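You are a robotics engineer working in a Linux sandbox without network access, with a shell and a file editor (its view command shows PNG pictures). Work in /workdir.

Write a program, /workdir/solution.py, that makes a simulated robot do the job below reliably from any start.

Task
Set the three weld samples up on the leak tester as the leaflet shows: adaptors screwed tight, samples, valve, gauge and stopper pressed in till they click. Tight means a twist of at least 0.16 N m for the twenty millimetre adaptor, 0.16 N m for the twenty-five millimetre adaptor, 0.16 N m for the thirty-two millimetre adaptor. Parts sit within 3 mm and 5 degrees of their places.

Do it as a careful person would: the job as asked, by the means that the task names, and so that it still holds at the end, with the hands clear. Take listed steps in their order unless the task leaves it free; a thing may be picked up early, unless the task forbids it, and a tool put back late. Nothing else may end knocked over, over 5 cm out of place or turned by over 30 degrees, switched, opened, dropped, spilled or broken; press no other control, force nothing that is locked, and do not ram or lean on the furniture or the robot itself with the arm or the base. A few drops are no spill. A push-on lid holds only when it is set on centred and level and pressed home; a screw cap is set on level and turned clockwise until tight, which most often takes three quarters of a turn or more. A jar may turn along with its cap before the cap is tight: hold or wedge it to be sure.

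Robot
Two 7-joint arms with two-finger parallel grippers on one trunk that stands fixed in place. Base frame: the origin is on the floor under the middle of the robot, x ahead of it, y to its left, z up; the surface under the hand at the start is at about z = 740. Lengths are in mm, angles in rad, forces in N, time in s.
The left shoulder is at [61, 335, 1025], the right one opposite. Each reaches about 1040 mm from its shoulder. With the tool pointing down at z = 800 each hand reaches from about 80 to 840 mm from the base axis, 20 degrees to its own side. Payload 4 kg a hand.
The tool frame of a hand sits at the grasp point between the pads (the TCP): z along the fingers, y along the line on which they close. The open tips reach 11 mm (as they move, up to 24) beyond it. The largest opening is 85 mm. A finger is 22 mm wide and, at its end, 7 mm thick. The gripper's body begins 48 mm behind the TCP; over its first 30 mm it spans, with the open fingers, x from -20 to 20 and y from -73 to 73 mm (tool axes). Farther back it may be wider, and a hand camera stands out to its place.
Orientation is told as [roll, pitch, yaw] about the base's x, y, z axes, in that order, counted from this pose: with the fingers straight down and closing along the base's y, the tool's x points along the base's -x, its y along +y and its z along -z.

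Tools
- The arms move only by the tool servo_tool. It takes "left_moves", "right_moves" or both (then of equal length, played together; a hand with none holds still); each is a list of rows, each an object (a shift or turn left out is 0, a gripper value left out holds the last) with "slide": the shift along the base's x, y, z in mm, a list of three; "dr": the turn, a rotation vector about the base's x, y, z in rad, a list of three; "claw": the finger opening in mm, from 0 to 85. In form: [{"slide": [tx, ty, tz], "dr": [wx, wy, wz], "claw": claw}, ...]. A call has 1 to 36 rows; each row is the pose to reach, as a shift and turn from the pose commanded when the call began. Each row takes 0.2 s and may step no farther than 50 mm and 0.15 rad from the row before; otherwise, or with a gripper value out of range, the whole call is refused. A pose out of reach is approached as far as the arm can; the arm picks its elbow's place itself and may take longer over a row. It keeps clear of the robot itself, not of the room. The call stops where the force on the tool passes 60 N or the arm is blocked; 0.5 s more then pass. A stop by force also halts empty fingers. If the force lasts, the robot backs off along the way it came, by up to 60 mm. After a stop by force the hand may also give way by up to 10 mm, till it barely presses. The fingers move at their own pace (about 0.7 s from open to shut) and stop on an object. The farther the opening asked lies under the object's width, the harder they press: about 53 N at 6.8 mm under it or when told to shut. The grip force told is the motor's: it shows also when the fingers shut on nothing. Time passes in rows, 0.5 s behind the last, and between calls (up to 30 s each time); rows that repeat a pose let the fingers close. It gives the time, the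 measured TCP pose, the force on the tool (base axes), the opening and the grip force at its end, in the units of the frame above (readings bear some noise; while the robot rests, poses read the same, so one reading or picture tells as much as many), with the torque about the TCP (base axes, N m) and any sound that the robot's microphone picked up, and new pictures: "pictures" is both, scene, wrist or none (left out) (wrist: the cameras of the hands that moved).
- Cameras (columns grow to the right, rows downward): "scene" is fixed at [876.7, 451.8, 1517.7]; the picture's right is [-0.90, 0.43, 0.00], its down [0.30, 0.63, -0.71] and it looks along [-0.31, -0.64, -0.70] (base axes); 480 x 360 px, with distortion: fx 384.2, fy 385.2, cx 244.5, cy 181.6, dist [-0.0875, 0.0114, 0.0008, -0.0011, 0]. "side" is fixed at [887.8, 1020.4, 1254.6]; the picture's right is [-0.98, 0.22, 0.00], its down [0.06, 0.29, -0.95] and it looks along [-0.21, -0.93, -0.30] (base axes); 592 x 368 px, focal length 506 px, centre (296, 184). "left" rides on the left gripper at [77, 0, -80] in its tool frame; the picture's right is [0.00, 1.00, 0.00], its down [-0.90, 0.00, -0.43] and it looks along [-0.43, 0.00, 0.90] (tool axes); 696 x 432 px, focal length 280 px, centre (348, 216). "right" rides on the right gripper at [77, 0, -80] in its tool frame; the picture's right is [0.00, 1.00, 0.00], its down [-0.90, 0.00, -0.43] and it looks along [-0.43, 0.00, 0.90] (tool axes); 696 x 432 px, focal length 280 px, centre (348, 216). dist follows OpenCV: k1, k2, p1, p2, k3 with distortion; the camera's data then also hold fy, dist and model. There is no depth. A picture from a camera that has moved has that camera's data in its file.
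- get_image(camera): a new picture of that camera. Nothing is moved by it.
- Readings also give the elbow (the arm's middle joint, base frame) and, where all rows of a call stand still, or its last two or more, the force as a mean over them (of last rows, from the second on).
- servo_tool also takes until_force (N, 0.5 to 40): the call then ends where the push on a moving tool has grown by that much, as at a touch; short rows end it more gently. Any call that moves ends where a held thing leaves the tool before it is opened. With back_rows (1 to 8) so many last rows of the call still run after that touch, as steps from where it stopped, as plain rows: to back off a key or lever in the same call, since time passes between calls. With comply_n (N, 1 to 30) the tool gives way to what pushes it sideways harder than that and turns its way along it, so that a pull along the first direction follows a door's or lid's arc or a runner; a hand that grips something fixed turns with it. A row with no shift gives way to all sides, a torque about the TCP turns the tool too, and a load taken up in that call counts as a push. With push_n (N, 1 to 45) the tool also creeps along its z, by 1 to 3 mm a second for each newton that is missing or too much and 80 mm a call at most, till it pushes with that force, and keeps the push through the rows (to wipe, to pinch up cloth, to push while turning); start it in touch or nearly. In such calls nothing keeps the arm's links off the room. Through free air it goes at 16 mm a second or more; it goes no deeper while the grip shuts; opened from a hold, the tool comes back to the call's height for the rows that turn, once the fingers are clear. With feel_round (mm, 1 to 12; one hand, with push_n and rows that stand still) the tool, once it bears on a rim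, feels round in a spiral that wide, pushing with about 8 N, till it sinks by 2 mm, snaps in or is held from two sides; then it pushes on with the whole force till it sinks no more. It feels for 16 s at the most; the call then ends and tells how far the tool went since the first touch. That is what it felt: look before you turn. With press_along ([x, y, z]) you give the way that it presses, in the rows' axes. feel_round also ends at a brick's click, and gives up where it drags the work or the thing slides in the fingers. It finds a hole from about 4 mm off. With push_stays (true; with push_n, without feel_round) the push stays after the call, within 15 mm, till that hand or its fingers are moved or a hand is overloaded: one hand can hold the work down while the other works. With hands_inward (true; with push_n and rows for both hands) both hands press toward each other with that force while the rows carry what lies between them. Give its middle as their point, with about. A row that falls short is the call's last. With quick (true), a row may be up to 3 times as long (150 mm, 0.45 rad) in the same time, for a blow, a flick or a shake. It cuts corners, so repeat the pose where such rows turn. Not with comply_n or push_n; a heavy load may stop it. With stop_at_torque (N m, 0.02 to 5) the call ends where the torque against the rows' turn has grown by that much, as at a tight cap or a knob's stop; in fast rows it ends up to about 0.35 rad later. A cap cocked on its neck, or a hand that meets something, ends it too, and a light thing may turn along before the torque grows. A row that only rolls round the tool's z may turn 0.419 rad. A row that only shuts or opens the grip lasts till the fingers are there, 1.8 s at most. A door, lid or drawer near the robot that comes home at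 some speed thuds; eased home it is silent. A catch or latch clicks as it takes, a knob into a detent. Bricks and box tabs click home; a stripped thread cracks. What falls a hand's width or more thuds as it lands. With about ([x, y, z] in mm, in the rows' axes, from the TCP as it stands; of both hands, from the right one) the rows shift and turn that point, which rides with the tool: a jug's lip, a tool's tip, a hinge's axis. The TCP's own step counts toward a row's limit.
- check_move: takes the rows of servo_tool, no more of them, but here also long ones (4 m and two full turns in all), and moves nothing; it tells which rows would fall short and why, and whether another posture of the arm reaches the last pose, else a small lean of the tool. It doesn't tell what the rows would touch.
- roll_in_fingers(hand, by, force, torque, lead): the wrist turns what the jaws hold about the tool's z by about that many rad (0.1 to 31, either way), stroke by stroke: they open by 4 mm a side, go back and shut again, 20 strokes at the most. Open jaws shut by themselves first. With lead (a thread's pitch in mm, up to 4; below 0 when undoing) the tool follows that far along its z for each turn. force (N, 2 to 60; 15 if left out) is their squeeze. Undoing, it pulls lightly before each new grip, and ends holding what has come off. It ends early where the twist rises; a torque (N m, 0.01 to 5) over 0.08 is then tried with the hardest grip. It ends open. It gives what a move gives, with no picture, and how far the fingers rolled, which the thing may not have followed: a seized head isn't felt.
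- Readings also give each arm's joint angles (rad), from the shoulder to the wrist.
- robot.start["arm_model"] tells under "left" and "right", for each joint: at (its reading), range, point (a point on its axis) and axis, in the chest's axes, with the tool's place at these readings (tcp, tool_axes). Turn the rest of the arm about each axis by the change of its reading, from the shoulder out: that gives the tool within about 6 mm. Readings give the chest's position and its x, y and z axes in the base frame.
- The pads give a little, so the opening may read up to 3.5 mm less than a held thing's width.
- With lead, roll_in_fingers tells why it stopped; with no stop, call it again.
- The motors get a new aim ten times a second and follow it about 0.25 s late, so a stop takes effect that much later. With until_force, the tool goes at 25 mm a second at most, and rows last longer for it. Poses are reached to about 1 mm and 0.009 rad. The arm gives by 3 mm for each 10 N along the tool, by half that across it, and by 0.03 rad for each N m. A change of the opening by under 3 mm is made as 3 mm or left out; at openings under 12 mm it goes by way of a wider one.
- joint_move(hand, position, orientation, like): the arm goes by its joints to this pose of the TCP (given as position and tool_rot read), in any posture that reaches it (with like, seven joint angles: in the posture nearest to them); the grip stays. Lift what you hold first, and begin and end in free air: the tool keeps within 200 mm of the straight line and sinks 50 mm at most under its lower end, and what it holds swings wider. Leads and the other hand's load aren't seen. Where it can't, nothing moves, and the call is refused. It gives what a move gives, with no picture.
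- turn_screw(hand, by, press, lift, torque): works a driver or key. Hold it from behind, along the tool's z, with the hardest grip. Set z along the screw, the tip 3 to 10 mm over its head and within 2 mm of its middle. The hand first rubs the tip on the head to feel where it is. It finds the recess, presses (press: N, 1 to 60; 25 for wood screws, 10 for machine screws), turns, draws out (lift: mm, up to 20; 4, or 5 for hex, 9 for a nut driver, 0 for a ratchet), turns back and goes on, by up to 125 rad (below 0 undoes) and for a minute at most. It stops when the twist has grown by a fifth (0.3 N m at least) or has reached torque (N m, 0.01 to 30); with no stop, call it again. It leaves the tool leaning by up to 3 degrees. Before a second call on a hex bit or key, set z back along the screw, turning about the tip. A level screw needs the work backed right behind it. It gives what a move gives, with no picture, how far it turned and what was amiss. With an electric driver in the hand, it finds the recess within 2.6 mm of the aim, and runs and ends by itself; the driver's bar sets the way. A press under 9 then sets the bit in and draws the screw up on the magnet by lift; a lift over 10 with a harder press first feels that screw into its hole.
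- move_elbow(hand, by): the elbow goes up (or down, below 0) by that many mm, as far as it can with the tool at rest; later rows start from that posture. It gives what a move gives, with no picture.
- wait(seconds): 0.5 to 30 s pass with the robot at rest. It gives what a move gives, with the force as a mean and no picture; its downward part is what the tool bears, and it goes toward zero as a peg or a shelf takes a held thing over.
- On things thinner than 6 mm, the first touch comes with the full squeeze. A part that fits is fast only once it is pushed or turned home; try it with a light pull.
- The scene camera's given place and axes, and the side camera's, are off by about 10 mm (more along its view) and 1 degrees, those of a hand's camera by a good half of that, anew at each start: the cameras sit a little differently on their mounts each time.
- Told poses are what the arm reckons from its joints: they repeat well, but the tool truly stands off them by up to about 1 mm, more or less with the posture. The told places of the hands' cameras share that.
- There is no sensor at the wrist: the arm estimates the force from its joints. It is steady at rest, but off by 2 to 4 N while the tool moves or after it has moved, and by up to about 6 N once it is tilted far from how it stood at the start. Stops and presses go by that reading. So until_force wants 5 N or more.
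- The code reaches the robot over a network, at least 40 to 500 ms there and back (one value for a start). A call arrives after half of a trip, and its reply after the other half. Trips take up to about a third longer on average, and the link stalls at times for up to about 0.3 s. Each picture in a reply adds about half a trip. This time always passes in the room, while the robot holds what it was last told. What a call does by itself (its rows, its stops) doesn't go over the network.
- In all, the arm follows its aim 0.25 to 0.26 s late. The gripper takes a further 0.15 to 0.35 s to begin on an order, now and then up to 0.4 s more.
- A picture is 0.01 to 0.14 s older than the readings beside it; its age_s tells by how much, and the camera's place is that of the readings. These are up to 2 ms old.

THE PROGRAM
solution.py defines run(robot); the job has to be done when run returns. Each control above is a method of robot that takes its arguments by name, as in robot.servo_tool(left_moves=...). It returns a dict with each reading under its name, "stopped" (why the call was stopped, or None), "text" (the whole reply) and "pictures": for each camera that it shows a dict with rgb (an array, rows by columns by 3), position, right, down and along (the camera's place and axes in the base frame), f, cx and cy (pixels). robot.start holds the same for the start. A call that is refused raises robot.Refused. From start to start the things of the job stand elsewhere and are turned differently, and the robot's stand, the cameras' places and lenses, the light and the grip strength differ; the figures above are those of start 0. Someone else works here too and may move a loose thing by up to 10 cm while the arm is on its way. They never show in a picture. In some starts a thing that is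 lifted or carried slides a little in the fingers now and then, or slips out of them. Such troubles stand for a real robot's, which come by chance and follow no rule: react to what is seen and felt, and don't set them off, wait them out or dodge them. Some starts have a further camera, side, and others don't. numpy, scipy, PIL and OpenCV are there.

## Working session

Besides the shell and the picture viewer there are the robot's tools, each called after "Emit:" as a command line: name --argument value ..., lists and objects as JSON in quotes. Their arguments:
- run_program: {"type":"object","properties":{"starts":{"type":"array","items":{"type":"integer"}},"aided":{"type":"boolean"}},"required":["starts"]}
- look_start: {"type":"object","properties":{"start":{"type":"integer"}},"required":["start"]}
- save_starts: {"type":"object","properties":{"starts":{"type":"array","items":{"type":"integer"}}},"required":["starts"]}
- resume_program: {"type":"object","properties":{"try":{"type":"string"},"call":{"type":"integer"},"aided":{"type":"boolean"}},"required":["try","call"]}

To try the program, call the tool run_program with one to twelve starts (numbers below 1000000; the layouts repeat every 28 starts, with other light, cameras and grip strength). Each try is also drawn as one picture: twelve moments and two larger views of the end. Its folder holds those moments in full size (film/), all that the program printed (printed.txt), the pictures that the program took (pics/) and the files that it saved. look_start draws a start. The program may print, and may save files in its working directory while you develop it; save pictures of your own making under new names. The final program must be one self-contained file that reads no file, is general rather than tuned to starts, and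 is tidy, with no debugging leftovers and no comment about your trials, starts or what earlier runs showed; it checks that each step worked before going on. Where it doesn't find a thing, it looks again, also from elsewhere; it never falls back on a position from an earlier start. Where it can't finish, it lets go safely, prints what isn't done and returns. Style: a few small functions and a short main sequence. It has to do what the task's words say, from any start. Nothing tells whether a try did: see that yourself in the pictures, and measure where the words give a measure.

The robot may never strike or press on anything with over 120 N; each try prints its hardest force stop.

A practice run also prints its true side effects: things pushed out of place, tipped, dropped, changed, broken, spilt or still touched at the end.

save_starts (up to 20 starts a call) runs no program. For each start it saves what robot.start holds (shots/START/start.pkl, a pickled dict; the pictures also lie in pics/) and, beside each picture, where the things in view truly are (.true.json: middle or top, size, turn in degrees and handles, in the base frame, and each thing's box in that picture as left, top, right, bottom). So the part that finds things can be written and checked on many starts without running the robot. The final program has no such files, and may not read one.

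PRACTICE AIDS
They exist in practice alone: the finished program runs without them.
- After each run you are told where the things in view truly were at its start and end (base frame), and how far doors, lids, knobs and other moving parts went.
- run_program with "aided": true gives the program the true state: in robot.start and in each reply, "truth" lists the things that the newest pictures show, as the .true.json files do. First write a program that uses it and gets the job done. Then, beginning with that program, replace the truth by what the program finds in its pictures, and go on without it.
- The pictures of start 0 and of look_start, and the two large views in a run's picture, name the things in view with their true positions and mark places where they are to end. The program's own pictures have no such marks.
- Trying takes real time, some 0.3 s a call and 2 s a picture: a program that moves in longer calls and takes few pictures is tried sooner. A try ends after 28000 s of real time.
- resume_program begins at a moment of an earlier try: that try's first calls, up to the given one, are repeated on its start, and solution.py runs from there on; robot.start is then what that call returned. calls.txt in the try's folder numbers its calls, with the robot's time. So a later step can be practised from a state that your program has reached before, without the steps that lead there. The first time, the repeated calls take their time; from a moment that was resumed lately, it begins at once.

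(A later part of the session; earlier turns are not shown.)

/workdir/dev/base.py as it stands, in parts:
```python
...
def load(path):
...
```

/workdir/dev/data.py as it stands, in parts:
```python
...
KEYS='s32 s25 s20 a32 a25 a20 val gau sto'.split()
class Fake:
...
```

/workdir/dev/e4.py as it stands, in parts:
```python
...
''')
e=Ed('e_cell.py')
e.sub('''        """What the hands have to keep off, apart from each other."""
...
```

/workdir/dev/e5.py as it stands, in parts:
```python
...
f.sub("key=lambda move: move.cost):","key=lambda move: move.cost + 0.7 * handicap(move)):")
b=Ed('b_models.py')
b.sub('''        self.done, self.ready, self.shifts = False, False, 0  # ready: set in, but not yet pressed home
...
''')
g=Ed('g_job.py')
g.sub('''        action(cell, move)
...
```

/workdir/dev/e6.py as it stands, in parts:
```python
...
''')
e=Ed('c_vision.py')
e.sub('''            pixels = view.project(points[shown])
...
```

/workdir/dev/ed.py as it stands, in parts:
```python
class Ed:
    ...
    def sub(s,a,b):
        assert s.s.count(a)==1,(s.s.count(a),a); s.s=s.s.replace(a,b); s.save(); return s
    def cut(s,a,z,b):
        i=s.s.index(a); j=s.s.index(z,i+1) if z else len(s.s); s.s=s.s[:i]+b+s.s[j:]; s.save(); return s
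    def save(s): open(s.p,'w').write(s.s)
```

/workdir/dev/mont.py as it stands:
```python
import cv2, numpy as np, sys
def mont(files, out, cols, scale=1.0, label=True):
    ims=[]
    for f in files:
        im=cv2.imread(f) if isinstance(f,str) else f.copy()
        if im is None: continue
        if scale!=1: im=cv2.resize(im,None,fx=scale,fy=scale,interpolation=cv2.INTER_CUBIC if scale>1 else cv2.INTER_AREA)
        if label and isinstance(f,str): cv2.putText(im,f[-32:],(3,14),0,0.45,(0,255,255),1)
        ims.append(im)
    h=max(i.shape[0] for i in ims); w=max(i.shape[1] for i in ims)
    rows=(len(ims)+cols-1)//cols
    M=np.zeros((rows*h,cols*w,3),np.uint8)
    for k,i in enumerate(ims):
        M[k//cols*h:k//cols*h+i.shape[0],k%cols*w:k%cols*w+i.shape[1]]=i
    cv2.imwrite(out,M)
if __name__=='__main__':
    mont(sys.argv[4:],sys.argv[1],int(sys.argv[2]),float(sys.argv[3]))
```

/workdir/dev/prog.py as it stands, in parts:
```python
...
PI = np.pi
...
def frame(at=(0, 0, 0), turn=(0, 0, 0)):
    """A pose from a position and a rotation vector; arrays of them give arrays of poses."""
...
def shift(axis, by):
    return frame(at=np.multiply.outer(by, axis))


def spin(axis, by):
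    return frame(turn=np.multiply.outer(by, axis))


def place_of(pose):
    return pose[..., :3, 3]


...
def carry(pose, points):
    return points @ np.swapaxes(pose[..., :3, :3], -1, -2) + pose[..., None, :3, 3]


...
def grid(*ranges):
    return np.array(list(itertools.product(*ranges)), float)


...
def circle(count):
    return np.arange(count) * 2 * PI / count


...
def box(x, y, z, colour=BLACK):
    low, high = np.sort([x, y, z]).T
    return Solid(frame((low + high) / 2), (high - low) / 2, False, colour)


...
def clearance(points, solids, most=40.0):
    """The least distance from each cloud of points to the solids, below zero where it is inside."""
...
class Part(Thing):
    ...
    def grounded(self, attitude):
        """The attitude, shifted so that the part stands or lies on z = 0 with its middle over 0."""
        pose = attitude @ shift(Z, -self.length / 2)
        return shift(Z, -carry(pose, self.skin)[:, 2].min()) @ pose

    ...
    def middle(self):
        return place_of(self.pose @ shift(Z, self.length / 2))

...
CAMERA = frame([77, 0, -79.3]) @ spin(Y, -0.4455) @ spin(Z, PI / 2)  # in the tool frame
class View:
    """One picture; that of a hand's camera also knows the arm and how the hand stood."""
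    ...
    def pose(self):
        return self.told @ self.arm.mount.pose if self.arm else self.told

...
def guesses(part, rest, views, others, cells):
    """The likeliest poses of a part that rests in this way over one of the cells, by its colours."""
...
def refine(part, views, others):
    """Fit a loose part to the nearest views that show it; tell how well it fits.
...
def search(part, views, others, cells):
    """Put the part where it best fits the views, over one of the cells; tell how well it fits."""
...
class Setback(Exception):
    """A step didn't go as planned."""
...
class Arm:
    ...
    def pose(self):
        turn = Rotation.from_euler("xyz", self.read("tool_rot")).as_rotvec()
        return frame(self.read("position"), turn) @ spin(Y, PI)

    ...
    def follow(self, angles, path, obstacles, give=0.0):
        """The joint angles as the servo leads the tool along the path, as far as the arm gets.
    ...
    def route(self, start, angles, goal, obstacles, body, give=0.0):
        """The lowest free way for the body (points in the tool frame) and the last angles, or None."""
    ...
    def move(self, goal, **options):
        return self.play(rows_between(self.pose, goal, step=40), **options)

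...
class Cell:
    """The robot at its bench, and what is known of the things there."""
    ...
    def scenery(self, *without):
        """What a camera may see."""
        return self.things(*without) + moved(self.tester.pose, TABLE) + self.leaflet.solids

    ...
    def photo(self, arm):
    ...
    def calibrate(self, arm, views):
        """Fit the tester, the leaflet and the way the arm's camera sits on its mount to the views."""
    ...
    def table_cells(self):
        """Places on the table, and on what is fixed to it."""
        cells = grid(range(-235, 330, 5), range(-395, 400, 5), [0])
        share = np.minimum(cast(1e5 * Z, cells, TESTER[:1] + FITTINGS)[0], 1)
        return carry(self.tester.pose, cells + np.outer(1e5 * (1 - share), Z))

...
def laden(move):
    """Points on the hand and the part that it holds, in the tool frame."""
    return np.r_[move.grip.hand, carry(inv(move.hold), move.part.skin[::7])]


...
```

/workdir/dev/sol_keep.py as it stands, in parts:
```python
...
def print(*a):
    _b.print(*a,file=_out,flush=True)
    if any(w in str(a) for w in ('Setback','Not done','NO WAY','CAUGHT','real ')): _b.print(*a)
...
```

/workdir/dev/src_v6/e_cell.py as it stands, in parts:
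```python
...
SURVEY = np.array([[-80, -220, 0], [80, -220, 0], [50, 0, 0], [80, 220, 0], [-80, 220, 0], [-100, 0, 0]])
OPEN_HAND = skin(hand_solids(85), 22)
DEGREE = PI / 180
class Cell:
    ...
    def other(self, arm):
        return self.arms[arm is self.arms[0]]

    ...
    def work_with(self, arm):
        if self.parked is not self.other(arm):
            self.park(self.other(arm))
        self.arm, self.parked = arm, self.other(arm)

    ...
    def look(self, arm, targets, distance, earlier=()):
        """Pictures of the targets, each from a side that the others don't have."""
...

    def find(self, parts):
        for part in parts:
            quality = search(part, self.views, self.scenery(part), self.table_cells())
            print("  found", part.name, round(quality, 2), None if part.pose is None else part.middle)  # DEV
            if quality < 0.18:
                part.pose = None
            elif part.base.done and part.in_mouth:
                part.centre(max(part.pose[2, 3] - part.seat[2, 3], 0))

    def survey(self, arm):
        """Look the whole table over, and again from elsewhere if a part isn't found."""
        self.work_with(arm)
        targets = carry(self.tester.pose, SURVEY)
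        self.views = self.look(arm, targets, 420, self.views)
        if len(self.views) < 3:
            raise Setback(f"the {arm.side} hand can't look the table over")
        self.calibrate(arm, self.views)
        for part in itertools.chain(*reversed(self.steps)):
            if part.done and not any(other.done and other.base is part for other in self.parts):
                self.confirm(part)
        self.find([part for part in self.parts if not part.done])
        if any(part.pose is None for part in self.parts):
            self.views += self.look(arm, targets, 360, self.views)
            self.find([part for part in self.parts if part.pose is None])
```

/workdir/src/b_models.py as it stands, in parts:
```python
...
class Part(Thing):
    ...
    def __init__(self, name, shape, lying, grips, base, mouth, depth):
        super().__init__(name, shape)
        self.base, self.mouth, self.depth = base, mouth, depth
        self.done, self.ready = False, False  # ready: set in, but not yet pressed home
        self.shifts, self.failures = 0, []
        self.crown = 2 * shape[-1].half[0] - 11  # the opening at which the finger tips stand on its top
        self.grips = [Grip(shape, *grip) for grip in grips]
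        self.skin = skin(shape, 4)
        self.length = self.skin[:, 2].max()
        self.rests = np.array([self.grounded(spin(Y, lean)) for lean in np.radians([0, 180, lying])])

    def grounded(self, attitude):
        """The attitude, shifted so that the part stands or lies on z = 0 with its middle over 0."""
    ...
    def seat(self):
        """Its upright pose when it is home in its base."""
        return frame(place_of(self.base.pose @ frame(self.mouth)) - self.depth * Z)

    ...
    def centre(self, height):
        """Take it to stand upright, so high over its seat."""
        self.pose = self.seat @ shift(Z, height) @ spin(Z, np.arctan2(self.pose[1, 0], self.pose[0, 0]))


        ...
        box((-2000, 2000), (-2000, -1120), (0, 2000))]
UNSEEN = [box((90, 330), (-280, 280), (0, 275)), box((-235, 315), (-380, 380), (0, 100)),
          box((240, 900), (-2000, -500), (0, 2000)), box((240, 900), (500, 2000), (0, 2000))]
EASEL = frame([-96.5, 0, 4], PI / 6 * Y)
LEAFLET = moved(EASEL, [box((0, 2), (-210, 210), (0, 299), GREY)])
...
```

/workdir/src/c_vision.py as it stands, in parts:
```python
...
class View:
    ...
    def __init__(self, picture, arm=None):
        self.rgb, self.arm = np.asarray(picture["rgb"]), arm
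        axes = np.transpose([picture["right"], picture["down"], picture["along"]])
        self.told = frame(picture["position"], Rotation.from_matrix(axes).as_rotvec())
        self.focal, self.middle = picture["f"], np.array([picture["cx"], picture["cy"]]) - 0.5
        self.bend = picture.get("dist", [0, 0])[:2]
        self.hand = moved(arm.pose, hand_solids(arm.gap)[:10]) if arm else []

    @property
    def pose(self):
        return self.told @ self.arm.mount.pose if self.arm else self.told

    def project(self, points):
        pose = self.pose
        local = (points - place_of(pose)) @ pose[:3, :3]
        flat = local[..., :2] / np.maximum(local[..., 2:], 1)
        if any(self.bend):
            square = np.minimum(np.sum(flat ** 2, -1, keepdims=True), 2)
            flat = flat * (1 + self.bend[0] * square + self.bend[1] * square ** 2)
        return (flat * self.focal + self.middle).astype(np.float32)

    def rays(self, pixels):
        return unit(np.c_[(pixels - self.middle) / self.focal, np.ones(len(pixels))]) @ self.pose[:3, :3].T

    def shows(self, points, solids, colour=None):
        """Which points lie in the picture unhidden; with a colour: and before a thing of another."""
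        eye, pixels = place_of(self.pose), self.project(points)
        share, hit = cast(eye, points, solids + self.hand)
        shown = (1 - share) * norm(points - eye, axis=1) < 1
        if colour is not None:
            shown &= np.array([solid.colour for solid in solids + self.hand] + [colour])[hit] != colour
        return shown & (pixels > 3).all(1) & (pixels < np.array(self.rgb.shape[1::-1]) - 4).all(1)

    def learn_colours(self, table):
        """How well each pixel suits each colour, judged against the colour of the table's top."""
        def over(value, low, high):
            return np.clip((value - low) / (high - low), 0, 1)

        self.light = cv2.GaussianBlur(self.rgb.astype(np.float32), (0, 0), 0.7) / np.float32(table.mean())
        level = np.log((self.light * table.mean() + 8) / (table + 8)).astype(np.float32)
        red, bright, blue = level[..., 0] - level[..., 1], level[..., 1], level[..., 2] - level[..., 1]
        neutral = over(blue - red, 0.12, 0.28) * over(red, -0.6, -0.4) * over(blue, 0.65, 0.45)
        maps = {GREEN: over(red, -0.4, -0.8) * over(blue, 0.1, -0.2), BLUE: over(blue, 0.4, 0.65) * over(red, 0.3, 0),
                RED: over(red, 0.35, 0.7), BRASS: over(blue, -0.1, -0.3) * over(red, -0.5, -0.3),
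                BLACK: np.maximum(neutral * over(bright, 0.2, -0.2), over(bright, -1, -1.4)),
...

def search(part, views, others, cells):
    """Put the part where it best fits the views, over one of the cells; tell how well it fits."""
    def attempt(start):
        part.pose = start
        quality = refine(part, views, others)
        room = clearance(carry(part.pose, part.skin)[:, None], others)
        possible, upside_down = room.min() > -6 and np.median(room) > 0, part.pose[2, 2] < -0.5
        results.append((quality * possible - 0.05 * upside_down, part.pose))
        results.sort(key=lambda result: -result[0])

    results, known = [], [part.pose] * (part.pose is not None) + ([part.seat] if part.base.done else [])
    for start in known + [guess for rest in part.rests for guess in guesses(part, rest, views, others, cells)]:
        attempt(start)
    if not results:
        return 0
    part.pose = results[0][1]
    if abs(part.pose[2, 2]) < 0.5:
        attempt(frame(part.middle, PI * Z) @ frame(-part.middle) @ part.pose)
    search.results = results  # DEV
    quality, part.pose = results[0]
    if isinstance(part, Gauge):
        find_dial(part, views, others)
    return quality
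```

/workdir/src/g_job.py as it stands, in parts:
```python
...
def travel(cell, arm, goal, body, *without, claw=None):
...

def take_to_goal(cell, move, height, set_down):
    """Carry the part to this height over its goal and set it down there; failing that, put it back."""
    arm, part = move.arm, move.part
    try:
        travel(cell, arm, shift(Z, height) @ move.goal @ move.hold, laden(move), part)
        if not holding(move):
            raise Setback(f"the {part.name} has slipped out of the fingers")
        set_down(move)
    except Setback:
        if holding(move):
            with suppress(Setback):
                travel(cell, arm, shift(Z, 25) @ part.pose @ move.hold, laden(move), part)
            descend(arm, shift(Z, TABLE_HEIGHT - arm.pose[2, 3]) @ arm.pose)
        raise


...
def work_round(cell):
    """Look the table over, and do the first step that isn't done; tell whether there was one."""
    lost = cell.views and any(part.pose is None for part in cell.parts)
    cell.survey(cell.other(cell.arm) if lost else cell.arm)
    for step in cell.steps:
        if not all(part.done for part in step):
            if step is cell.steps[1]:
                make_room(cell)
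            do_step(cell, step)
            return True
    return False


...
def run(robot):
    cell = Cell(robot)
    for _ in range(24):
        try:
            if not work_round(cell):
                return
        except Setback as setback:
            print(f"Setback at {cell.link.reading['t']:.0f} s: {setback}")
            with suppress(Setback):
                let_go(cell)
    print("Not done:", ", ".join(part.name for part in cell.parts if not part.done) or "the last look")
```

```bash
cd /workdir; cat runs/031_start1015/pics/508_right.json; echo; awk '$2>1190 && $2<1410' runs/031_start1015/calls.txt | tr '\n' ';' | sed 's/ s servo_tool//g'; ls shots | head -40 | tr '\n' ' '; python3 - <<'E'
from PIL import Image
def sheet(files,out,cols=3,size=(560,348)):
    rows=(len(files)+cols-1)//cols
    S=Image.new('RGB',(cols*size[0],rows*size[1]))
    for i,f in enumerate(files):
        im=Image.open(f).convert('RGB').resize(size)
        S.paste(im,((i%cols)*size[0],(i//cols)*size[1]))
    S.save(out)
d='runs/031_start1015/pics/'
sheet([d+f+'.png' for f in '482_left 496_left 508_right 512_right 515_right 517_right 519_right 521_right 525_right'.split()],'pics/s1015b.png')
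E
```

```text
{"position": [418.4, -214.5, 1141.1], "right": [0.8815, 0.4229, 0.2103], "down": [0.4635, -0.86, -0.2133], "along": [0.0906, 0.2854, -0.9541], "f": 280.2, "cx": 348.0, "cy": 216.0, "age_s": 0.077}
428 1190.9;429 1194.9;430 1195.8;431 1196.9;432 1199.0;433 1200.5;434 1204.4;435 1208.2;436 1209.8;437 1210.6;438 1212.3;439 1214.5;440 1217.5;441 1221.3;442 1225.0;443 1225.8;444 1226.8;445 1228.9;446 1230.2;447 1231.6;448 1232.8;449 1234.9;450 1238.0;451 1242.2;452 1246.0;453 1249.6;454 1253.1;455 1253.9;456 1258.3;457 1262.4;458 1263.2;459 1266.2;460 1268.9;461 1269.8;462 1272.6;463 1273.4;464 1276.4;465 1277.3;466 1280.1;467 1281.0;468 1286.1 s move_elbow;469 1289.0;470 1291.7;471 1292.5;472 1297.3;473 1301.8;474 1302.7;475 1306.9;476 1310.7;477 1311.6;478 1315.8;479 1316.6;480 1319.8;481 1322.8;482 1323.7;483 1328.3;484 1332.6;485 1333.5;486 1339.3;487 1340.2;488 1341.2;489 1343.4;490 1344.8;491 1348.3;492 1351.8;493 1355.2;494 1357.2;495 1358.7;496 1360.7;497 1362.7;498 1364.8;499 1366.1;500 1368.1;501 1371.2;502 1374.0;503 1377.7;504 1383.2;505 1384.1;506 1386.2;507 1387.0;508 1389.1;509 1391.1;510 1393.2;511 1394.0;512 1396.1;513 1399.2;514 1402.2;515 1406.7;516 1409.6;0 1 10 11 12 13 14 15 16 17 18 19 2 20 21 22 23 24 25 26 27 3 4 5 6 7 8 9 
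```

View /workdir/pics/s1015b.png

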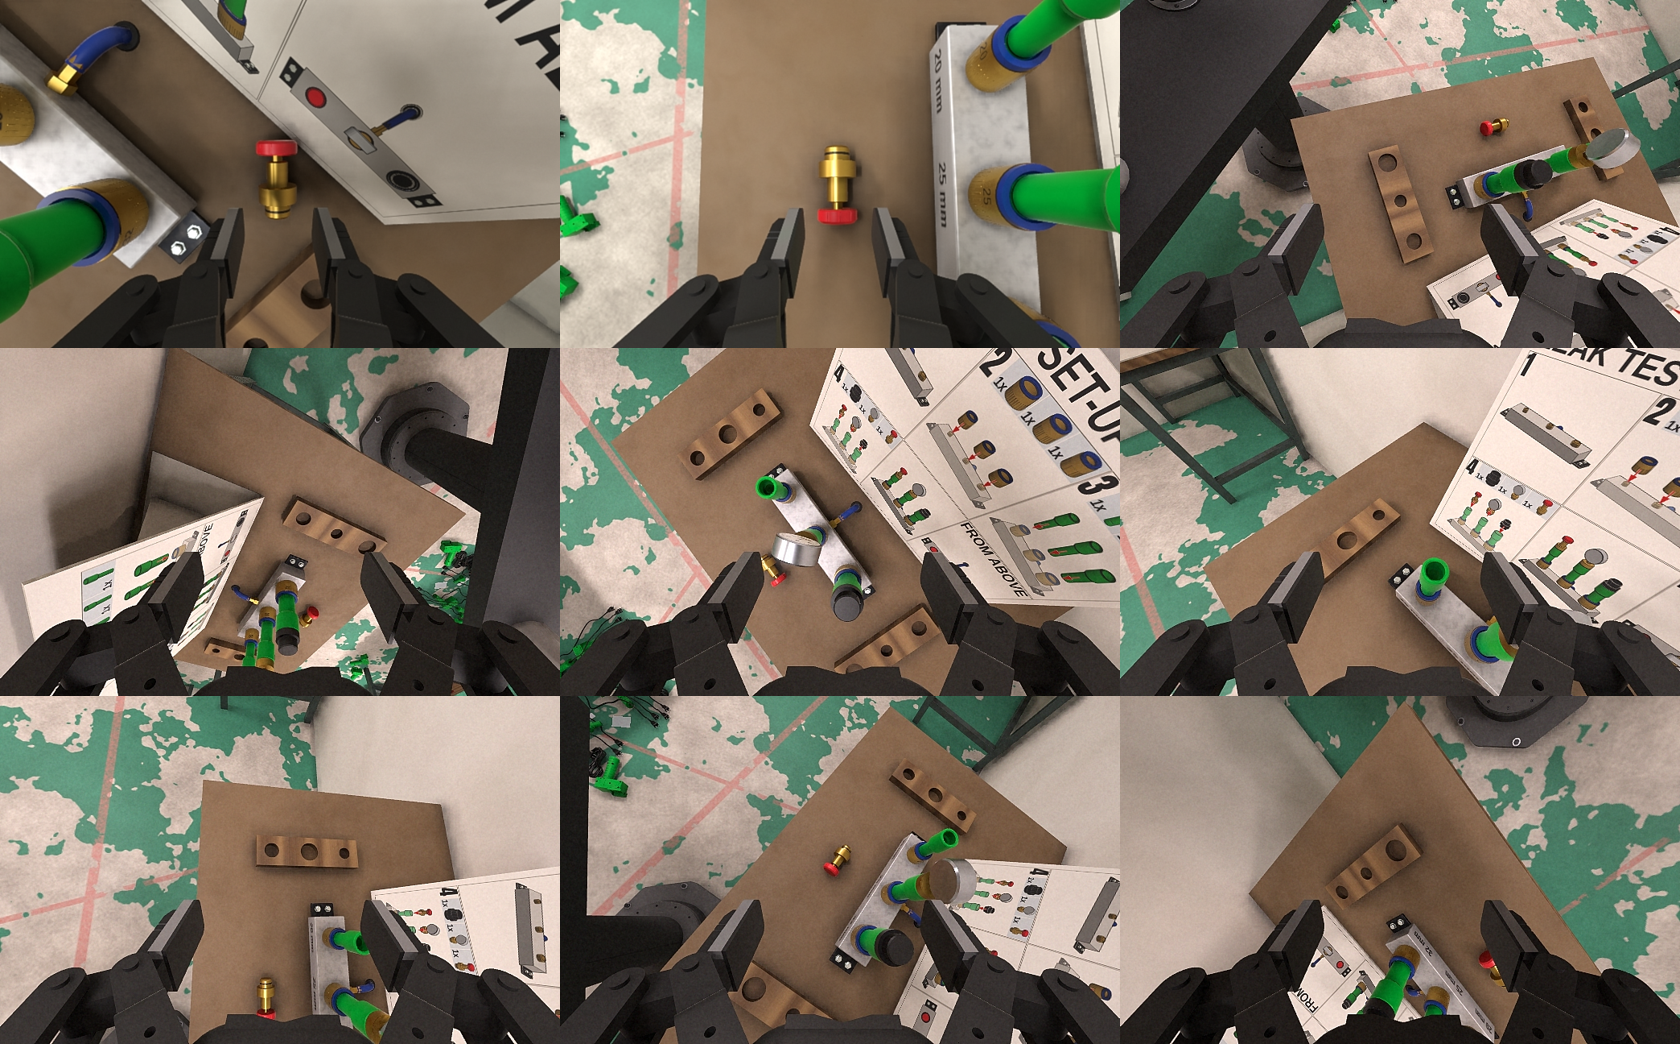

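Emit:
save_starts --starts '[1015,1007]'

```text
shots/1015: start.pkl, pics/000_scene.true.json, pics/000_right.true.json, pics/000_left.true.json, pics/000_side.true.json
shots/1007: start.pkl, pics/000_scene.true.json, pics/000_right.true.json, pics/000_left.true.json, pics/000_side.true.json
```

```bash
cd /workdir; python3 - <<'E'
from PIL import Image
def sheet(files,out,cols=3,size=(560,348)):
    rows=(len(files)+cols-1)//cols
    S=Image.new('RGB',(cols*size[0],rows*size[1]))
    for i,f in enumerate(files):
        im=Image.open(f).convert('RGB').resize(size)
        S.paste(im,((i%cols)*size[0],(i//cols)*size[1]))
    S.save(out)
d='runs/031_start1015/pics/'
sheet([d+f+'.png' for f in '540_right 542_right 573_right 576_right 580_right 583_right 585_right 587_right 589_right'.split()],'pics/s1015b.png')
E
ls -la --time-style=full-iso runs/031_start1015/pics | grep -E " (413|427|482|496|508|542|573|595|603)_.*png"; tail -3 runs/031_start1015/calls.txt; ls runs/031_start1015/pics | sort -n | tail -3
```

```text
-rw-r--r-- 1 agent agent 501088 1970-01-01 00:00:00.000000000 +0000 413_right.png
-rw-r--r-- 1 agent agent 394135 1970-01-01 00:00:00.000000000 +0000 427_left.png
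-rw-r--r-- 1 agent agent 360573 1970-01-01 00:00:00.000000000 +0000 482_left.png
-rw-r--r-- 1 agent agent 358442 1970-01-01 00:00:00.000000000 +0000 496_left.png
-rw-r--r-- 1 agent agent 531422 1970-01-01 00:00:00.000000000 +0000 508_right.png
-rw-r--r-- 1 agent agent 524970 1970-01-01 00:00:00.000000000 +0000 542_right.png
-rw-r--r-- 1 agent agent 534447 1970-01-01 00:00:00.000000000 +0000 573_right.png
-rw-r--r-- 1 agent agent 520648 1970-01-01 00:00:00.000000000 +0000 595_right.png
-rw-r--r-- 1 agent agent 364884 1970-01-01 00:00:00.000000000 +0000 603_left.png
1132 3075.0 s servo_tool
1133 3079.2 s servo_tool
1134 3082.3 s servo_tool
1200_left.png
1202_left.json
1202_left.png
```

View /workdir/pics/s1015b.png

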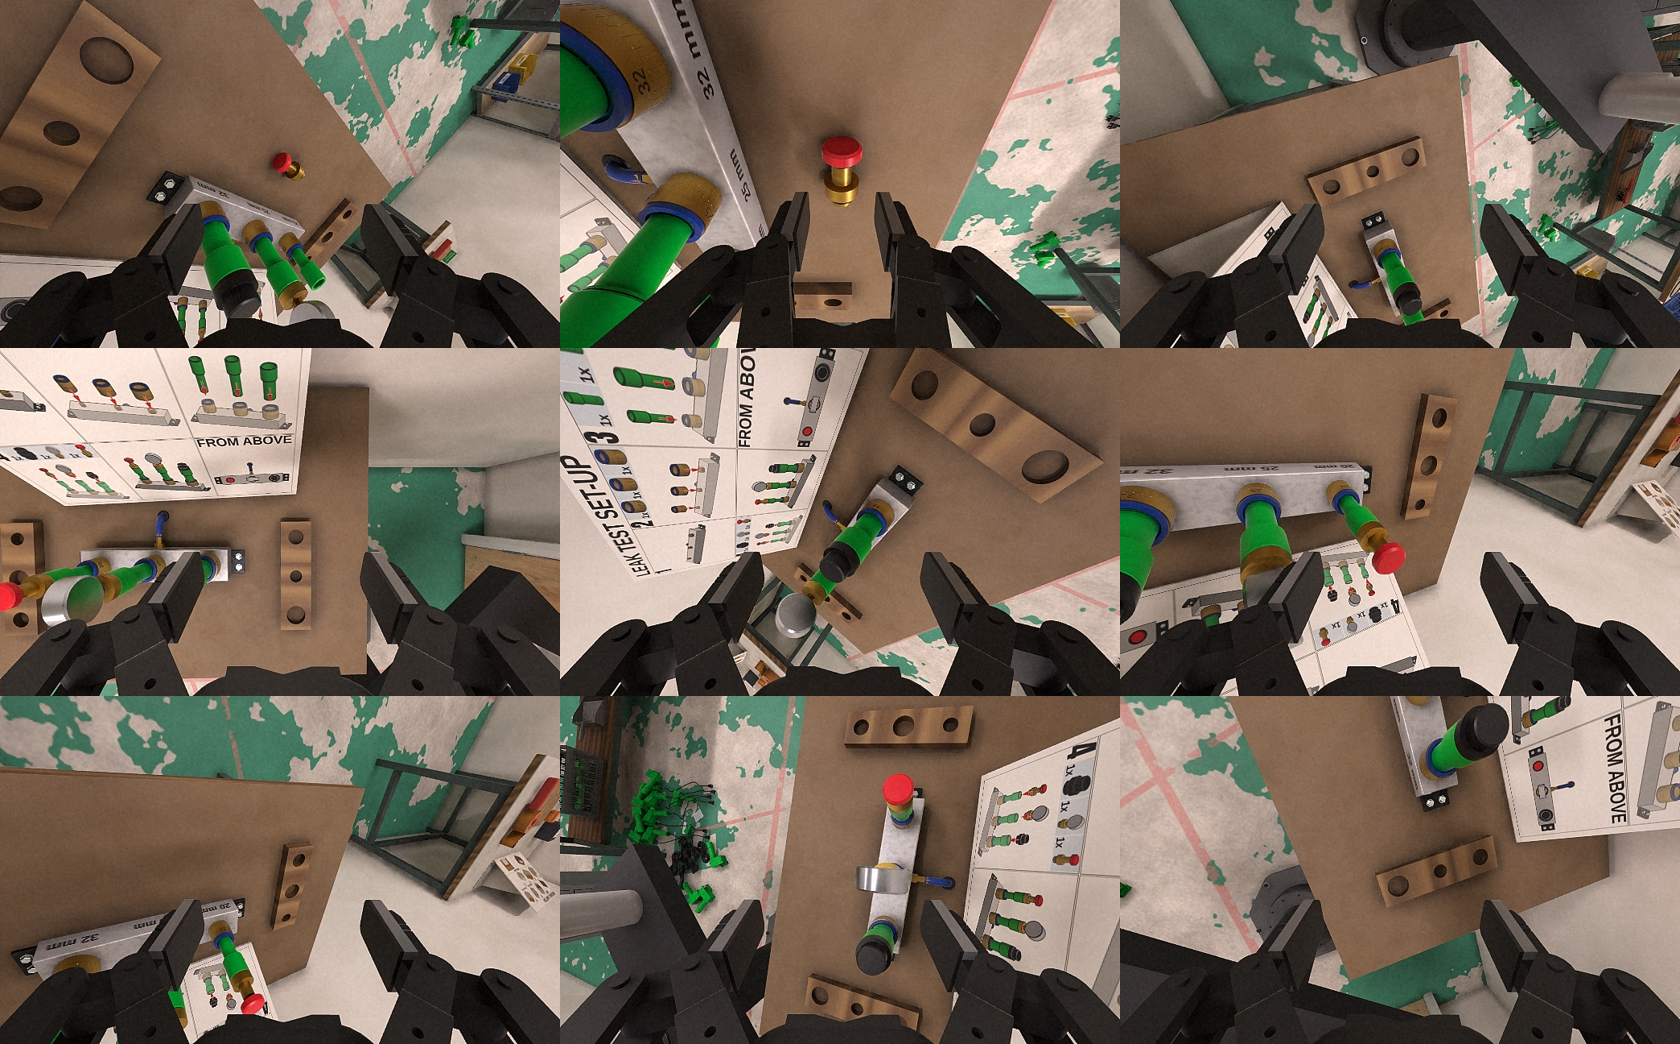

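```bash
cd /workdir/dev; cat > clean_run.py <<'E'
"""rebuild cell + views from the pictures of a clean run"""
from data import *
import json
from PIL import Image
def pics(run):
    out=[]
    for f in glob.glob(f'/workdir/runs/{run}/pics/*.json'):
        n,side=os.path.basename(f)[:-5].split('_')
        if int(n): out.append((int(n),side,f))
    return sorted(out)
def make(start):
    st=pickle.load(open(f'/workdir/shots/{start}/start.pkl','rb'))
    robot=Fake(st); cell=Cell(robot); cell.by=dict(zip(KEYS,cell.parts)); cell.key={p:k for k,p in cell.by.items()}
    return cell
def view(cell,side,f,gap=85):
    c=json.load(open(f)); c['rgb']=np.array(Image.open(f[:-4]+'png').convert('RGB'))
    arm=cell.arms[side=='right']; v=View(c); tool=v.told@inv(CAMERA)
    r=dict(cell.link.reading,stopped=None,pictures={side:c}); r[side+'_position']=place_of(tool); r[side+'_finger_gap']=gap
    r[side+'_tool_rot']=Rotation.from_matrix((tool@spin(Y,PI))[:3,:3]).as_euler('xyz')
    cell.link.robot.next=r
    return cell.photo(arm)
def views(cell,run,lo,hi): return [view(cell,s,f) for n,s,f in pics(run) if lo<=n<=hi]
E
cat > t56.py <<'E'
from clean_run import *
run='031_start1015'; cell=make(1015)
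V=views(cell,run,8,24); cell.calibrate(cell.arms[0],V)
for k in 'a32 a25 a20 s32 s25 s20'.split(): p=cell.by[k]; p.pose=p.seat; p.done=True
print([(n,s[0]) for n,s,f in pics(run) if 330<n<720])
g=cell.by['gau']
for lo,hi in ((377,389),(377,408),(427,439),(427,456),(508,521),(508,540),(573,585),(573,595),(603,613),(603,633),(638,649),(638,671)):
    V=views(cell,run,lo,hi); arm=V[0].arm; cell.calibrate(arm,V); cell.views=V
    if lo>500: p=cell.by['sto']; p.pose=p.seat; p.done=True
    if lo>570: p=cell.by['val']; p.pose=p.seat; p.done=True
    q=search(g,V,cell.scenery(g),cell.table_cells())
    print(lo,hi,[(round(q,2),carry(inv(g.seat)@p,np.outer([0,g.length],Z)).round().tolist(),round(np.degrees(np.arctan2(p[1,0],p[0,0])))) for q,p in search.results[:3]])
    if q<0.18: g.pose=None
E
python3 t56.py
```

```text
calibrated left 6 0.6
[(342, 'l'), (345, 'l'), (347, 'l'), (350, 'l'), (354, 'l'), (357, 'l'), (361, 'l'), (377, 'r'), (380, 'r'), (382, 'r'), (384, 'r'), (386, 'r'), (389, 'r'), (393, 'r'), (397, 'r'), (401, 'r'), (403, 'r'), (406, 'r'), (408, 'r'), (413, 'r'), (427, 'l'), (429, 'l'), (431, 'l'), (433, 'l'), (437, 'l'), (439, 'l'), (443, 'l'), (446, 'l'), (448, 'l'), (450, 'l'), (454, 'l'), (456, 'l'), (460, 'l'), (482, 'l'), (496, 'l'), (508, 'r'), (512, 'r'), (515, 'r'), (517, 'r'), (519, 'r'), (521, 'r'), (525, 'r'), (528, 'r'), (531, 'r'), (533, 'r'), (536, 'r'), (540, 'r'), (542, 'r'), (573, 'r'), (576, 'r'), (580, 'r'), (583, 'r'), (585, 'r'), (587, 'r'), (589, 'r'), (592, 'r'), (595, 'r'), (603, 'l'), (605, 'l'), (608, 'l'), (610, 'l'), (613, 'l'), (617, 'l'), (619, 'l'), (622, 'l'), (624, 'l'), (626, 'l'), (630, 'l'), (633, 'l'), (638, 'r'), (641, 'r'), (644, 'r'), (646, 'r'), (649, 'r'), (651, 'r'), (654, 'r'), (656, 'r'), (659, 'r'), (663, 'r'), (667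, 'r'), (671, 'r'), (680, 'l'), (684, 'l'), (686, 'l'), (688, 'l'), (690, 'l'), (694, 'l'), (697, 'l'), (700, 'l'), (702, 'l'), (704, 'l'), (706, 'l'), (711, 'l')]
calibrated right 6 0.62
377 389 [(np.float64(0.1), [[-105.0, -171.0, -133.0], [-105.0, -171.0, -52.0]], -142), (np.float64(0.1), [[-12.0, 30.0, -82.0], [51.0, 79.0, -89.0]], 41), (np.float64(0.07), [[-82.0, -161.0, -133.0], [-82.0, -161.0, -52.0]], 37)]
calibrated right 12 0.62
377 408 [(np.float64(0.11), [[-107.0, -171.0, -133.0], [-107.0, -171.0, -52.0]], -140), (np.float64(0.08), [[-83.0, -161.0, -133.0], [-83.0, -161.0, -52.0]], 36), (np.float64(0.0), [[-1.0, 1.0, -0.0], [1.0, 1.0, 81.0]], -3)]
calibrated left 6 0.64
427 439 [(np.float64(0.2), [[1.0, 0.0, -0.0], [-0.0, 1.0, 81.0]], 1), (np.float64(0.1), [[-56.0, -168.0, -133.0], [-56.0, -168.0, -52.0]], -65), (np.float64(0.09), [[-27.0, 34.0, -81.0], [52.0, 48.0, -90.0]], 10)]
calibrated left 12 0.65
427 456 [(np.float64(0.18), [[1.0, 0.0, -1.0], [-0.0, -1.0, 80.0]], -4), (np.float64(0.18), [[1.0, -0.0, -1.0], [-1.0, -1.0, 80.0]], -3), (np.float64(0.08), [[-54.0, -168.0, -133.0], [-54.0, -168.0, -52.0]], -80)]
calibrated right 6 0.6
508 521 [(np.float64(0.29), [[1.0, 1.0, 0.0], [3.0, 1.0, 81.0]], -7), (np.float64(0.13), [[-67.0, 86.0, -133.0], [-67.0, 86.0, -52.0]], 13), (np.float64(0.06), [[-90.0, 69.0, -133.0], [-90.0, 69.0, -52.0]], 179)]
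calibrated right 12 0.62
508 540 [(np.float64(0.19), [[1.0, -0.0, -1.0], [3.0, 1.0, 80.0]], -7), (np.float64(0.16), [[1.0, -1.0, -1.0], [1.0, 1.0, 80.0]], -5), (np.float64(0.1), [[-81.0, 97.0, -114.0], [-40.0, 28.0, -122.0]], -59)]
calibrated right 5 0.62
573 585 [(np.float64(0.23), [[0.0, 1.0, -2.0], [3.0, 2.0, 79.0]], 176), (np.float64(0.23), [[1.0, 0.0, -1.0], [1.0, 2.0, 80.0]], 0), (np.float64(0.06), [[132.0, 163.0, -117.0], [131.0, 163.0, -36.0]], -144)]
calibrated right 9 0.65
573 595 [(np.float64(0.19), [[0.0, -0.0, -0.0], [2.0, 2.0, 80.0]], -1), (np.float64(0.19), [[-0.0, -1.0, -1.0], [5.0, 5.0, 79.0]], -1), (np.float64(0.0), [[6.0, -23.0, -133.0], [7.0, -24.0, -52.0]], 146)]
calibrated left 5 0.61
603 613 [(np.float64(0.05), [[-138.0, -263.0, -114.0], [-57.0, -269.0, -122.0]], -4), (np.float64(0.03), [[-57.0, -268.0, -114.0], [-137.0, -260.0, -122.0]], 174), (np.float64(0.02), [[12.0, -70.0, -114.0], [92.0, -71.0, -122.0]], -1)]
calibrated left 12 0.63
603 633 [(np.float64(0.08), [[-33.0, 30.0, -83.0], [47.0, 37.0, -93.0]], 4), (np.float64(0.0), [[1.0, -3.0, -2.0], [-3.0, -1.0, 79.0]], -20), (np.float64(0.0), [[8.0, -16.0, -133.0], [8.0, -15.0, -52.0]], 116)]
calibrated right 5 0.56
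638 649 [(np.float64(0.1), [[-41.0, -9.0, -101.0], [-41.0, -9.0, -20.0]], -146), (np.float64(0.0), [[-5.0, 1.0, 0.0], [-3.0, -1.0, 81.0]], -5), (np.float64(0.0), [[-26.0, 15.0, -133.0], [-26.0, 15.0, -52.0]], -17)]
calibrated right 12 0.6
638 671 [(np.float64(0.01), [[119.0, -45.0, -52.0], [120.0, -45.0, -133.0]], -160), (np.float64(0.0), [[-1.0, -1.0, 3.0], [1.0, 2.0, 83.0]], -4), (np.float64(0.0), [[-12.0, 2.0, -100.0], [-14.0, 0.0, -19.0]], 106)]
```

```bash
cd /workdir/runs; for k in gauge valve stopper "32 mm sample" "25 mm sample" "20 mm sample" "adaptor"; do echo "$k seen:"; cat 02[5-6]*/dev.txt 030*/dev.txt | grep -E "^  seen .*$k" | sed -E "s/.*$k ([-0-9.]+) .*/\1/" | sort -n | awk '{a[NR]=$1} END{printf "n=%d ",NR; for(i=1;i<=12&&i<=NR;i++) printf "%s ",a[i]; print "med",a[int(NR/2)]}'; done; for k in gauge valve stopper sample adaptor; do echo "$k found:"; cat 02[5-6]*/dev.txt 030*/dev.txt | grep -E "^  found .*$k" | sed -E "s/.*$k ([-0-9.]+) .*/\1/" | sort -n | awk '{a[NR]=$1} END{printf "n=%d ",NR; for(i=1;i<=25&&i<=NR;i++) printf "%s ",a[i]; print "med",a[int(NR/2)]}'; done; grep -H -E "^  found gauge .* 9[01][0-9]\.[0-9 ]*\]" 02[5-6]*/dev.txt 030*/dev.txt | head -20;  grep -H -E "^  (found|seen) [a-z0-9 ]* (0\.[01][0-9]?|0) " 02[5-6]*/dev.txt 030*/dev.txt | head -40
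```

```text
gauge seen:
n=60 0.17 0.18 0.2 0.2 0.21 0.21 0.21 0.21 0.21 0.22 0.22 0.22 med 0.26
valve seen:
n=56 0.42 0.43 0.45 0.46 0.46 0.47 0.47 0.47 0.47 0.48 0.48 0.48 med 0.52
stopper seen:
n=34 0.32 0.4 0.41 0.42 0.42 0.42 0.45 0.45 0.45 0.47 0.47 0.47 med 0.49
32 mm sample seen:
n=74 0.34 0.37 0.37 0.39 0.39 0.41 0.42 0.43 0.43 0.44 0.44 0.45 med 0.54
25 mm sample seen:
n=53 0.4 0.44 0.44 0.44 0.45 0.47 0.48 0.48 0.48 0.49 0.5 0.5 med 0.55
20 mm sample seen:
n=47 0.45 0.46 0.47 0.48 0.5 0.53 0.53 0.53 0.53 0.54 0.54 0.54 med 0.6
adaptor seen:
n=383 0.29 0.29 0.29 0.3 0.3 0.3 0.31 0.31 0.31 0.31 0.31 0.31 med 0.43
gauge found:
n=239 0.26 0.3 0.31 0.32 0.32 0.33 0.33 0.33 0.33 0.35 0.35 0.35 0.35 0.35 0.36 0.36 0.36 0.36 0.36 0.37 0.37 0.37 0.37 0.37 0.37 med 0.44
valve found:
n=243 0.23 0.29 0.29 0.3 0.3 0.31 0.31 0.31 0.32 0.32 0.32 0.32 0.33 0.33 0.33 0.33 0.33 0.33 0.34 0.34 0.34 0.34 0.34 0.34 0.34 med 0.42
stopper found:
n=265 0.27 0.29 0.29 0.29 0.31 0.32 0.32 0.33 0.34 0.34 0.34 0.35 0.35 0.35 0.36 0.36 0.37 0.37 0.37 0.37 0.38 0.38 0.38 0.38 0.39 med 0.47
sample found:
n=573 0.33 0.34 0.35 0.36 0.37 0.37 0.37 0.37 0.37 0.37 0.37 0.38 0.38 0.38 0.38 0.39 0.39 0.4 0.4 0.4 0.4 0.4 0.4 0.4 0.41 med 0.54
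adaptor found:
n=190 0.28 0.29 0.29 0.3 0.3 0.31 0.33 0.33 0.33 0.34 0.35 0.35 0.35 0.35 0.35 0.35 0.35 0.36 0.36 0.36 0.36 0.36 0.36 0.37 0.37 med 0.42
025_start46/dev.txt:  found gauge 0.41 [669.46   4.18 913.28]
026_start35/dev.txt:  found gauge 0.26 [669.37   2.04 913.37]
026_start35/dev.txt:  seen gauge 0.17 [ 0.1   0.87 -0.08]
026_start35/dev.txt:  seen gauge 0.18 [-0.3   0.56 -0.45]
```

```bash
cd /workdir/dev; cp -r ../src src_v7; cat > t57.py <<'E'
from clean_run import *
P.print=lambda *a:None
run='031_start1015'; cell=make(1015)
V=views(cell,run,8,24); cell.calibrate(cell.arms[0],V)
for k in 'a32 a25 a20 s32 s25 s20 val sto'.split(): p=cell.by[k]; p.pose=p.seat; p.done=True
g=cell.by['gau']
groups=[]; last=None
for n,s,f in pics(run):
    if n<595: continue
    if s!=last: groups.append([n,n]); last=s
    groups[-1][1]=n
cells=carry(cell.tester.pose,grid(range(-64,65,8),range(-168,169,8),range(0,170,8)))
leans=[g.grounded(spin(Y,a)@spin(Z,b)) for a in np.radians([30,60,90,120]) for b in (0,PI/2)]
for lo,hi in groups[1:9]:
    V=views(cell,run,lo,hi); arm=V[0].arm; cell.calibrate(arm,V); cell.views=V; t=time.time()
    others=cell.scenery(g); res=[]
    for rest in leans:
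        for s in guesses(g,rest,V,others,cells):
            g.pose=s; q=refine(g,V,others); room=clearance(carry(g.pose,g.skin)[:,None],others)
            res.append((round(q,2),round(float(room.min()),1),g.middle.round(),g.pose[:3,2].round(2),g.pose[:3,0].round(2)))
    res.sort(key=lambda r:-r[0]); print(lo,hi,len(res),'%.0fs'%(time.time()-t)); [print('   ',*r) for r in res[:3]]; g.pose=None
E
python3 t57.py
```

```text
603 633 24 11s
    0.27 -3.2 [641. -25. 907.] [-0.65 -0.67  0.36] [-0.26 -0.24 -0.93]
    0.18 -4.3 [643. -27. 903.] [-0.59 -0.81  0.04] [ 0.08 -0.11 -0.99]
    0.12 -6.0 [644. -27. 897.] [-0.59 -0.8  -0.03] [ 0.8  -0.59 -0.04]
638 671 24 11s
    0.3 -3.5 [641. -24. 906.] [-0.65 -0.67  0.36] [-0.28 -0.23 -0.93]
    0.14 -8.2 [644. -18. 894.] [-0.77 -0.64  0.04] [-0.04 -0.02 -1.  ]
    0.13 -6.8 [651. -27. 907.] [-0.25 -0.85  0.47] [ 0.96 -0.27  0.04]
680 711 24 10s
    0.2 -3.2 [642. -25. 910.] [-0.59 -0.67  0.46] [-0.31 -0.33 -0.89]
    0.14 -5.3 [643. -27. 897.] [-0.64 -0.76  0.05] [-0.03 -0.04 -1.  ]
    0.14 -6.9 [638. -22. 895.] [-0.79 -0.61 -0.01] [ 0.61 -0.79  0.06]
721 749 24 10s
    0.41 -3.6 [641. -25. 906.] [-0.65 -0.67  0.35] [-0.27 -0.23 -0.94]
    0.31 -3.3 [643. -24. 904.] [-0.66 -0.71  0.23] [-0.18 -0.15 -0.97]
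    0.19 -8.2 [644. -24. 904.] [-0.55 -0.71  0.43] [-0.28 -0.33 -0.9 ]
757 786 24 9s
    0.26 -4.2 [640. -25. 906.] [-0.65 -0.66  0.37] [-0.28 -0.24 -0.93]
    0.17 -5.3 [640. -25. 897.] [-0.71 -0.7   0.04] [-0.02 -0.04 -1.  ]
    0.15 -6.8 [638. -22. 898.] [-0.81 -0.58  0.02] [ 0.58 -0.81  0.01]
793 820 24 10s
    0.36 -4.3 [641. -24. 906.] [-0.64 -0.66  0.38] [-0.27 -0.27 -0.92]
    0.24 -5.4 [644. -25. 908.] [-0.56 -0.7   0.45] [ 0.77 -0.64 -0.04]
    0.24 -5.6 [640. -22. 898.] [-0.77 -0.64  0.08] [-0.08 -0.04 -1.  ]
826 857 24 9s
    0.26 -3.5 [641. -24. 907.] [-0.65 -0.66  0.38] [-0.25 -0.29 -0.93]
    0.15 -6.0 [638. -22. 896.] [-0.78 -0.62  0.03] [ 0.62 -0.78  0.04]
    0.12 -6.6 [644. -25. 896.] [-0.61 -0.79 -0.02] [ 0.02  0.01 -1.  ]
862 892 24 10s
    0.4 -3.5 [641. -24. 907.] [-0.65 -0.67  0.37] [-0.28 -0.24 -0.93]
    0.3 -1.7 [642. -24. 906.] [-0.68 -0.69  0.26] [-0.23 -0.14 -0.96]
    0.17 -6.0 [653. -18. 915.] [-0.23 -0.48  0.85] [ 0.89 -0.45 -0.01]
```

```bash
cd /workdir/dev; cat ed.py; cat > e7.py <<'E'
from ed import Ed
b=Ed('b_models.py')
b.sub('''for lean in np.radians([0, 180, lying])])
''','''for lean in np.radians([0, 180, lying])])
        self.slants = [self.grounded(spin(Y, lean) @ spin(Z, over)) for lean, over in grid(circle(12)[1:6], [0, PI / 2])]
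''')
b.sub('''UNSEEN = [box((90, 330), (-280, 280), (0, 275)), box((-235, 315), (-380, 380), (0, 100)),
''','''UNSEEN = [box((90, 330), (-280, 280), (0, 275)), box((-235, 315), (-380, 380), (0, 100)),
          box((-25, 25), (-110, 110), (0, 215)),
''')
c=Ed('c_vision.py')
c.sub('''def search(part, views, others, cells):
    """Put the part where it best fits the views, over one of the cells; tell how well it fits."""''',
'''def search(part, views, others, attitudes, cells):
    """Put the part where it best fits the views; tell how well it fits.

    It is looked for where it was, on its seat, and in each of the attitudes over each of the cells."""''')
c.sub('''        possible, upside_down = room.min() > -6 and np.median(room) > 0, part.pose[2, 2] < -0.5
        results.append((quality * possible - 0.05 * upside_down, part.pose))
''','''        possible = (part.base.done and part.in_mouth) or (room.min() > -6 and np.median(room) > 0)
        results.append((quality * possible - 0.05 * (part.pose[2, 2] < -0.5), part.pose))
''')
c.sub('''    results, known = [], [part.pose] * (part.pose is not None) + ([part.seat] if part.base.done else [])
    for start in known + [guess for rest in part.rests for guess in guesses(part, rest, views, others, cells)]:
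''','''    results, known = [], [part.pose] * (part.pose is not None)
    known += list(part.seat @ spin(Z, circle(6) / 2)) if part.base.done else []
    for start in known + [guess for rest in attitudes for guess in guesses(part, rest, views, others, cells)]:
''')
e=Ed('e_cell.py')
e.sub('''OPEN_HAND =''','''SAMPLE_TOPS = np.array([[0, -20, 165], [0, 20, 165]])
ALOFT = grid(range(-56, 57, 8), range(-160, 161, 8), range(24, 170, 8))  # on the tester and its samples
OPEN_HAND =''')
e.cut('''    def find(self, parts):''','''        self.calibrate(arm, self.views)''','''    @property
    def lost(self):
        return [part for part in self.parts if part.pose is None]

    def find(self, parts, slanting=False):
        """Search the views for the parts: at rest on a flat top, or else slanting against something."""
        cells = np.r_[self.table_cells(), carry(self.tester.pose, ALOFT)] if slanting else self.table_cells()
        for part in parts:
            quality = search(part, self.views, self.scenery(part), part.slants if slanting else part.rests, cells)
            print("  found", part.name, round(quality, 2), None if part.pose is None else part.middle)  # DEV
            if quality < 0.18:
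                part.pose = None
            elif part.base.done and part.in_mouth:
                part.centre(max(part.pose[2, 3] - part.seat[2, 3], 0))

    def look_round(self, arm, distance):
        """New pictures of the table, and of the samples' tops once the samples stand."""
        views = self.look(arm, carry(self.tester.pose, SURVEY), distance, self.views)
        if any(part.done for part in self.steps[1]):
            views += self.look(arm, carry(self.tester.pose, SAMPLE_TOPS), distance - 120, self.views[-2:])
        return views

    def survey(self, arm):
        """Look the whole table over, and again from elsewhere if a part isn't found."""
        self.work_with(arm)
        self.views = self.look_round(arm, 420)
        if len(self.views) < 3:
            raise Setback(f"the {arm.side} hand can't look the table over")
''')
e.sub('''        if any(part.pose is None for part in self.parts):
            self.views += self.look(arm, targets, 360, self.views)
            self.find([part for part in self.parts if part.pose is None])
''','''        if self.lost:
            self.views += self.look_round(arm, 360)
            self.find(self.lost)
            self.find(self.lost, slanting=True)
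''')
g=Ed('g_job.py')
g.sub('''def take_to_goal(cell, move, height, set_down):
    """Carry the part to this height over its goal and set it down there; failing that, put it back."""
    arm, part = move.arm, move.part
    try:
        travel(cell, arm, shift(Z, height) @ move.goal @ move.hold, laden(move), part)
''','''def draw_in(cell, move, goal):
    """Bring a part from the table's edge further in, so that it isn't carried over the floor."""
    arm, obstacles = move.arm, cell.obstacles(move.part) + cell.other(move.arm).solids
    spot = carry(inv(cell.tester.pose), move.part.middle[None])[0, :2]
    way = cell.tester.pose[:3, :2] @ (np.clip(spot, [-160, -320], [325, 320]) - spot)
    for rise in (20, 35) if norm(way) > 10 else ():
        path = frame(np.linspace(0 * way, way, 5) + rise * Z) @ arm.pose
        room = clearance(carry(np.r_[path, shift(Z, [40, 80, 120]) @ path[-1]], laden(move)), obstacles).min()
        trace = arm.follow(arm.angles, path, obstacles)
        if room > 6 and len(trace) == len(path) and arm.route(path[-1], trace[-1], goal, obstacles, laden(move)):
            print("  drawn in", way, rise)  # DEV
            return arm.run(path)


def take_to_goal(cell, move, height, set_down):
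    """Carry the part to this height over its goal and set it down there; failing that, put it back."""
    arm, part, goal = move.arm, move.part, shift(Z, height) @ move.goal @ move.hold
    try:
        draw_in(cell, move, goal)
        travel(cell, arm, goal, laden(move), part)
''')
g.sub('''    lost = cell.views and any(part.pose is None for part in cell.parts)
    cell.survey(cell.other(cell.arm) if lost else cell.arm)
''','''    cell.survey(cell.arm)
    if cell.lost:
        cell.survey(cell.other(cell.arm))
''')
g.sub('''    cell = Cell(robot)
    for _ in range(24):
''','''    cell, setbacks = Cell(robot), []
    while len(setbacks) < 20 and len(setbacks) - len(set(setbacks)) < 10:
''')
E
echo
```

```text
class Ed:
    def __init__(s,p): s.p='/workdir/src/'+p; s.s=open(s.p).read()
    def sub(s,a,b):
        assert s.s.count(a)==1,(s.s.count(a),a); s.s=s.s.replace(a,b); s.save(); return s
    def cut(s,a,z,b):
        i=s.s.index(a); j=s.s.index(z,i+1) if z else len(s.s); s.s=s.s[:i]+b+s.s[j:]; s.save(); return s
    def save(s): open(s.p,'w').write(s.s)
```

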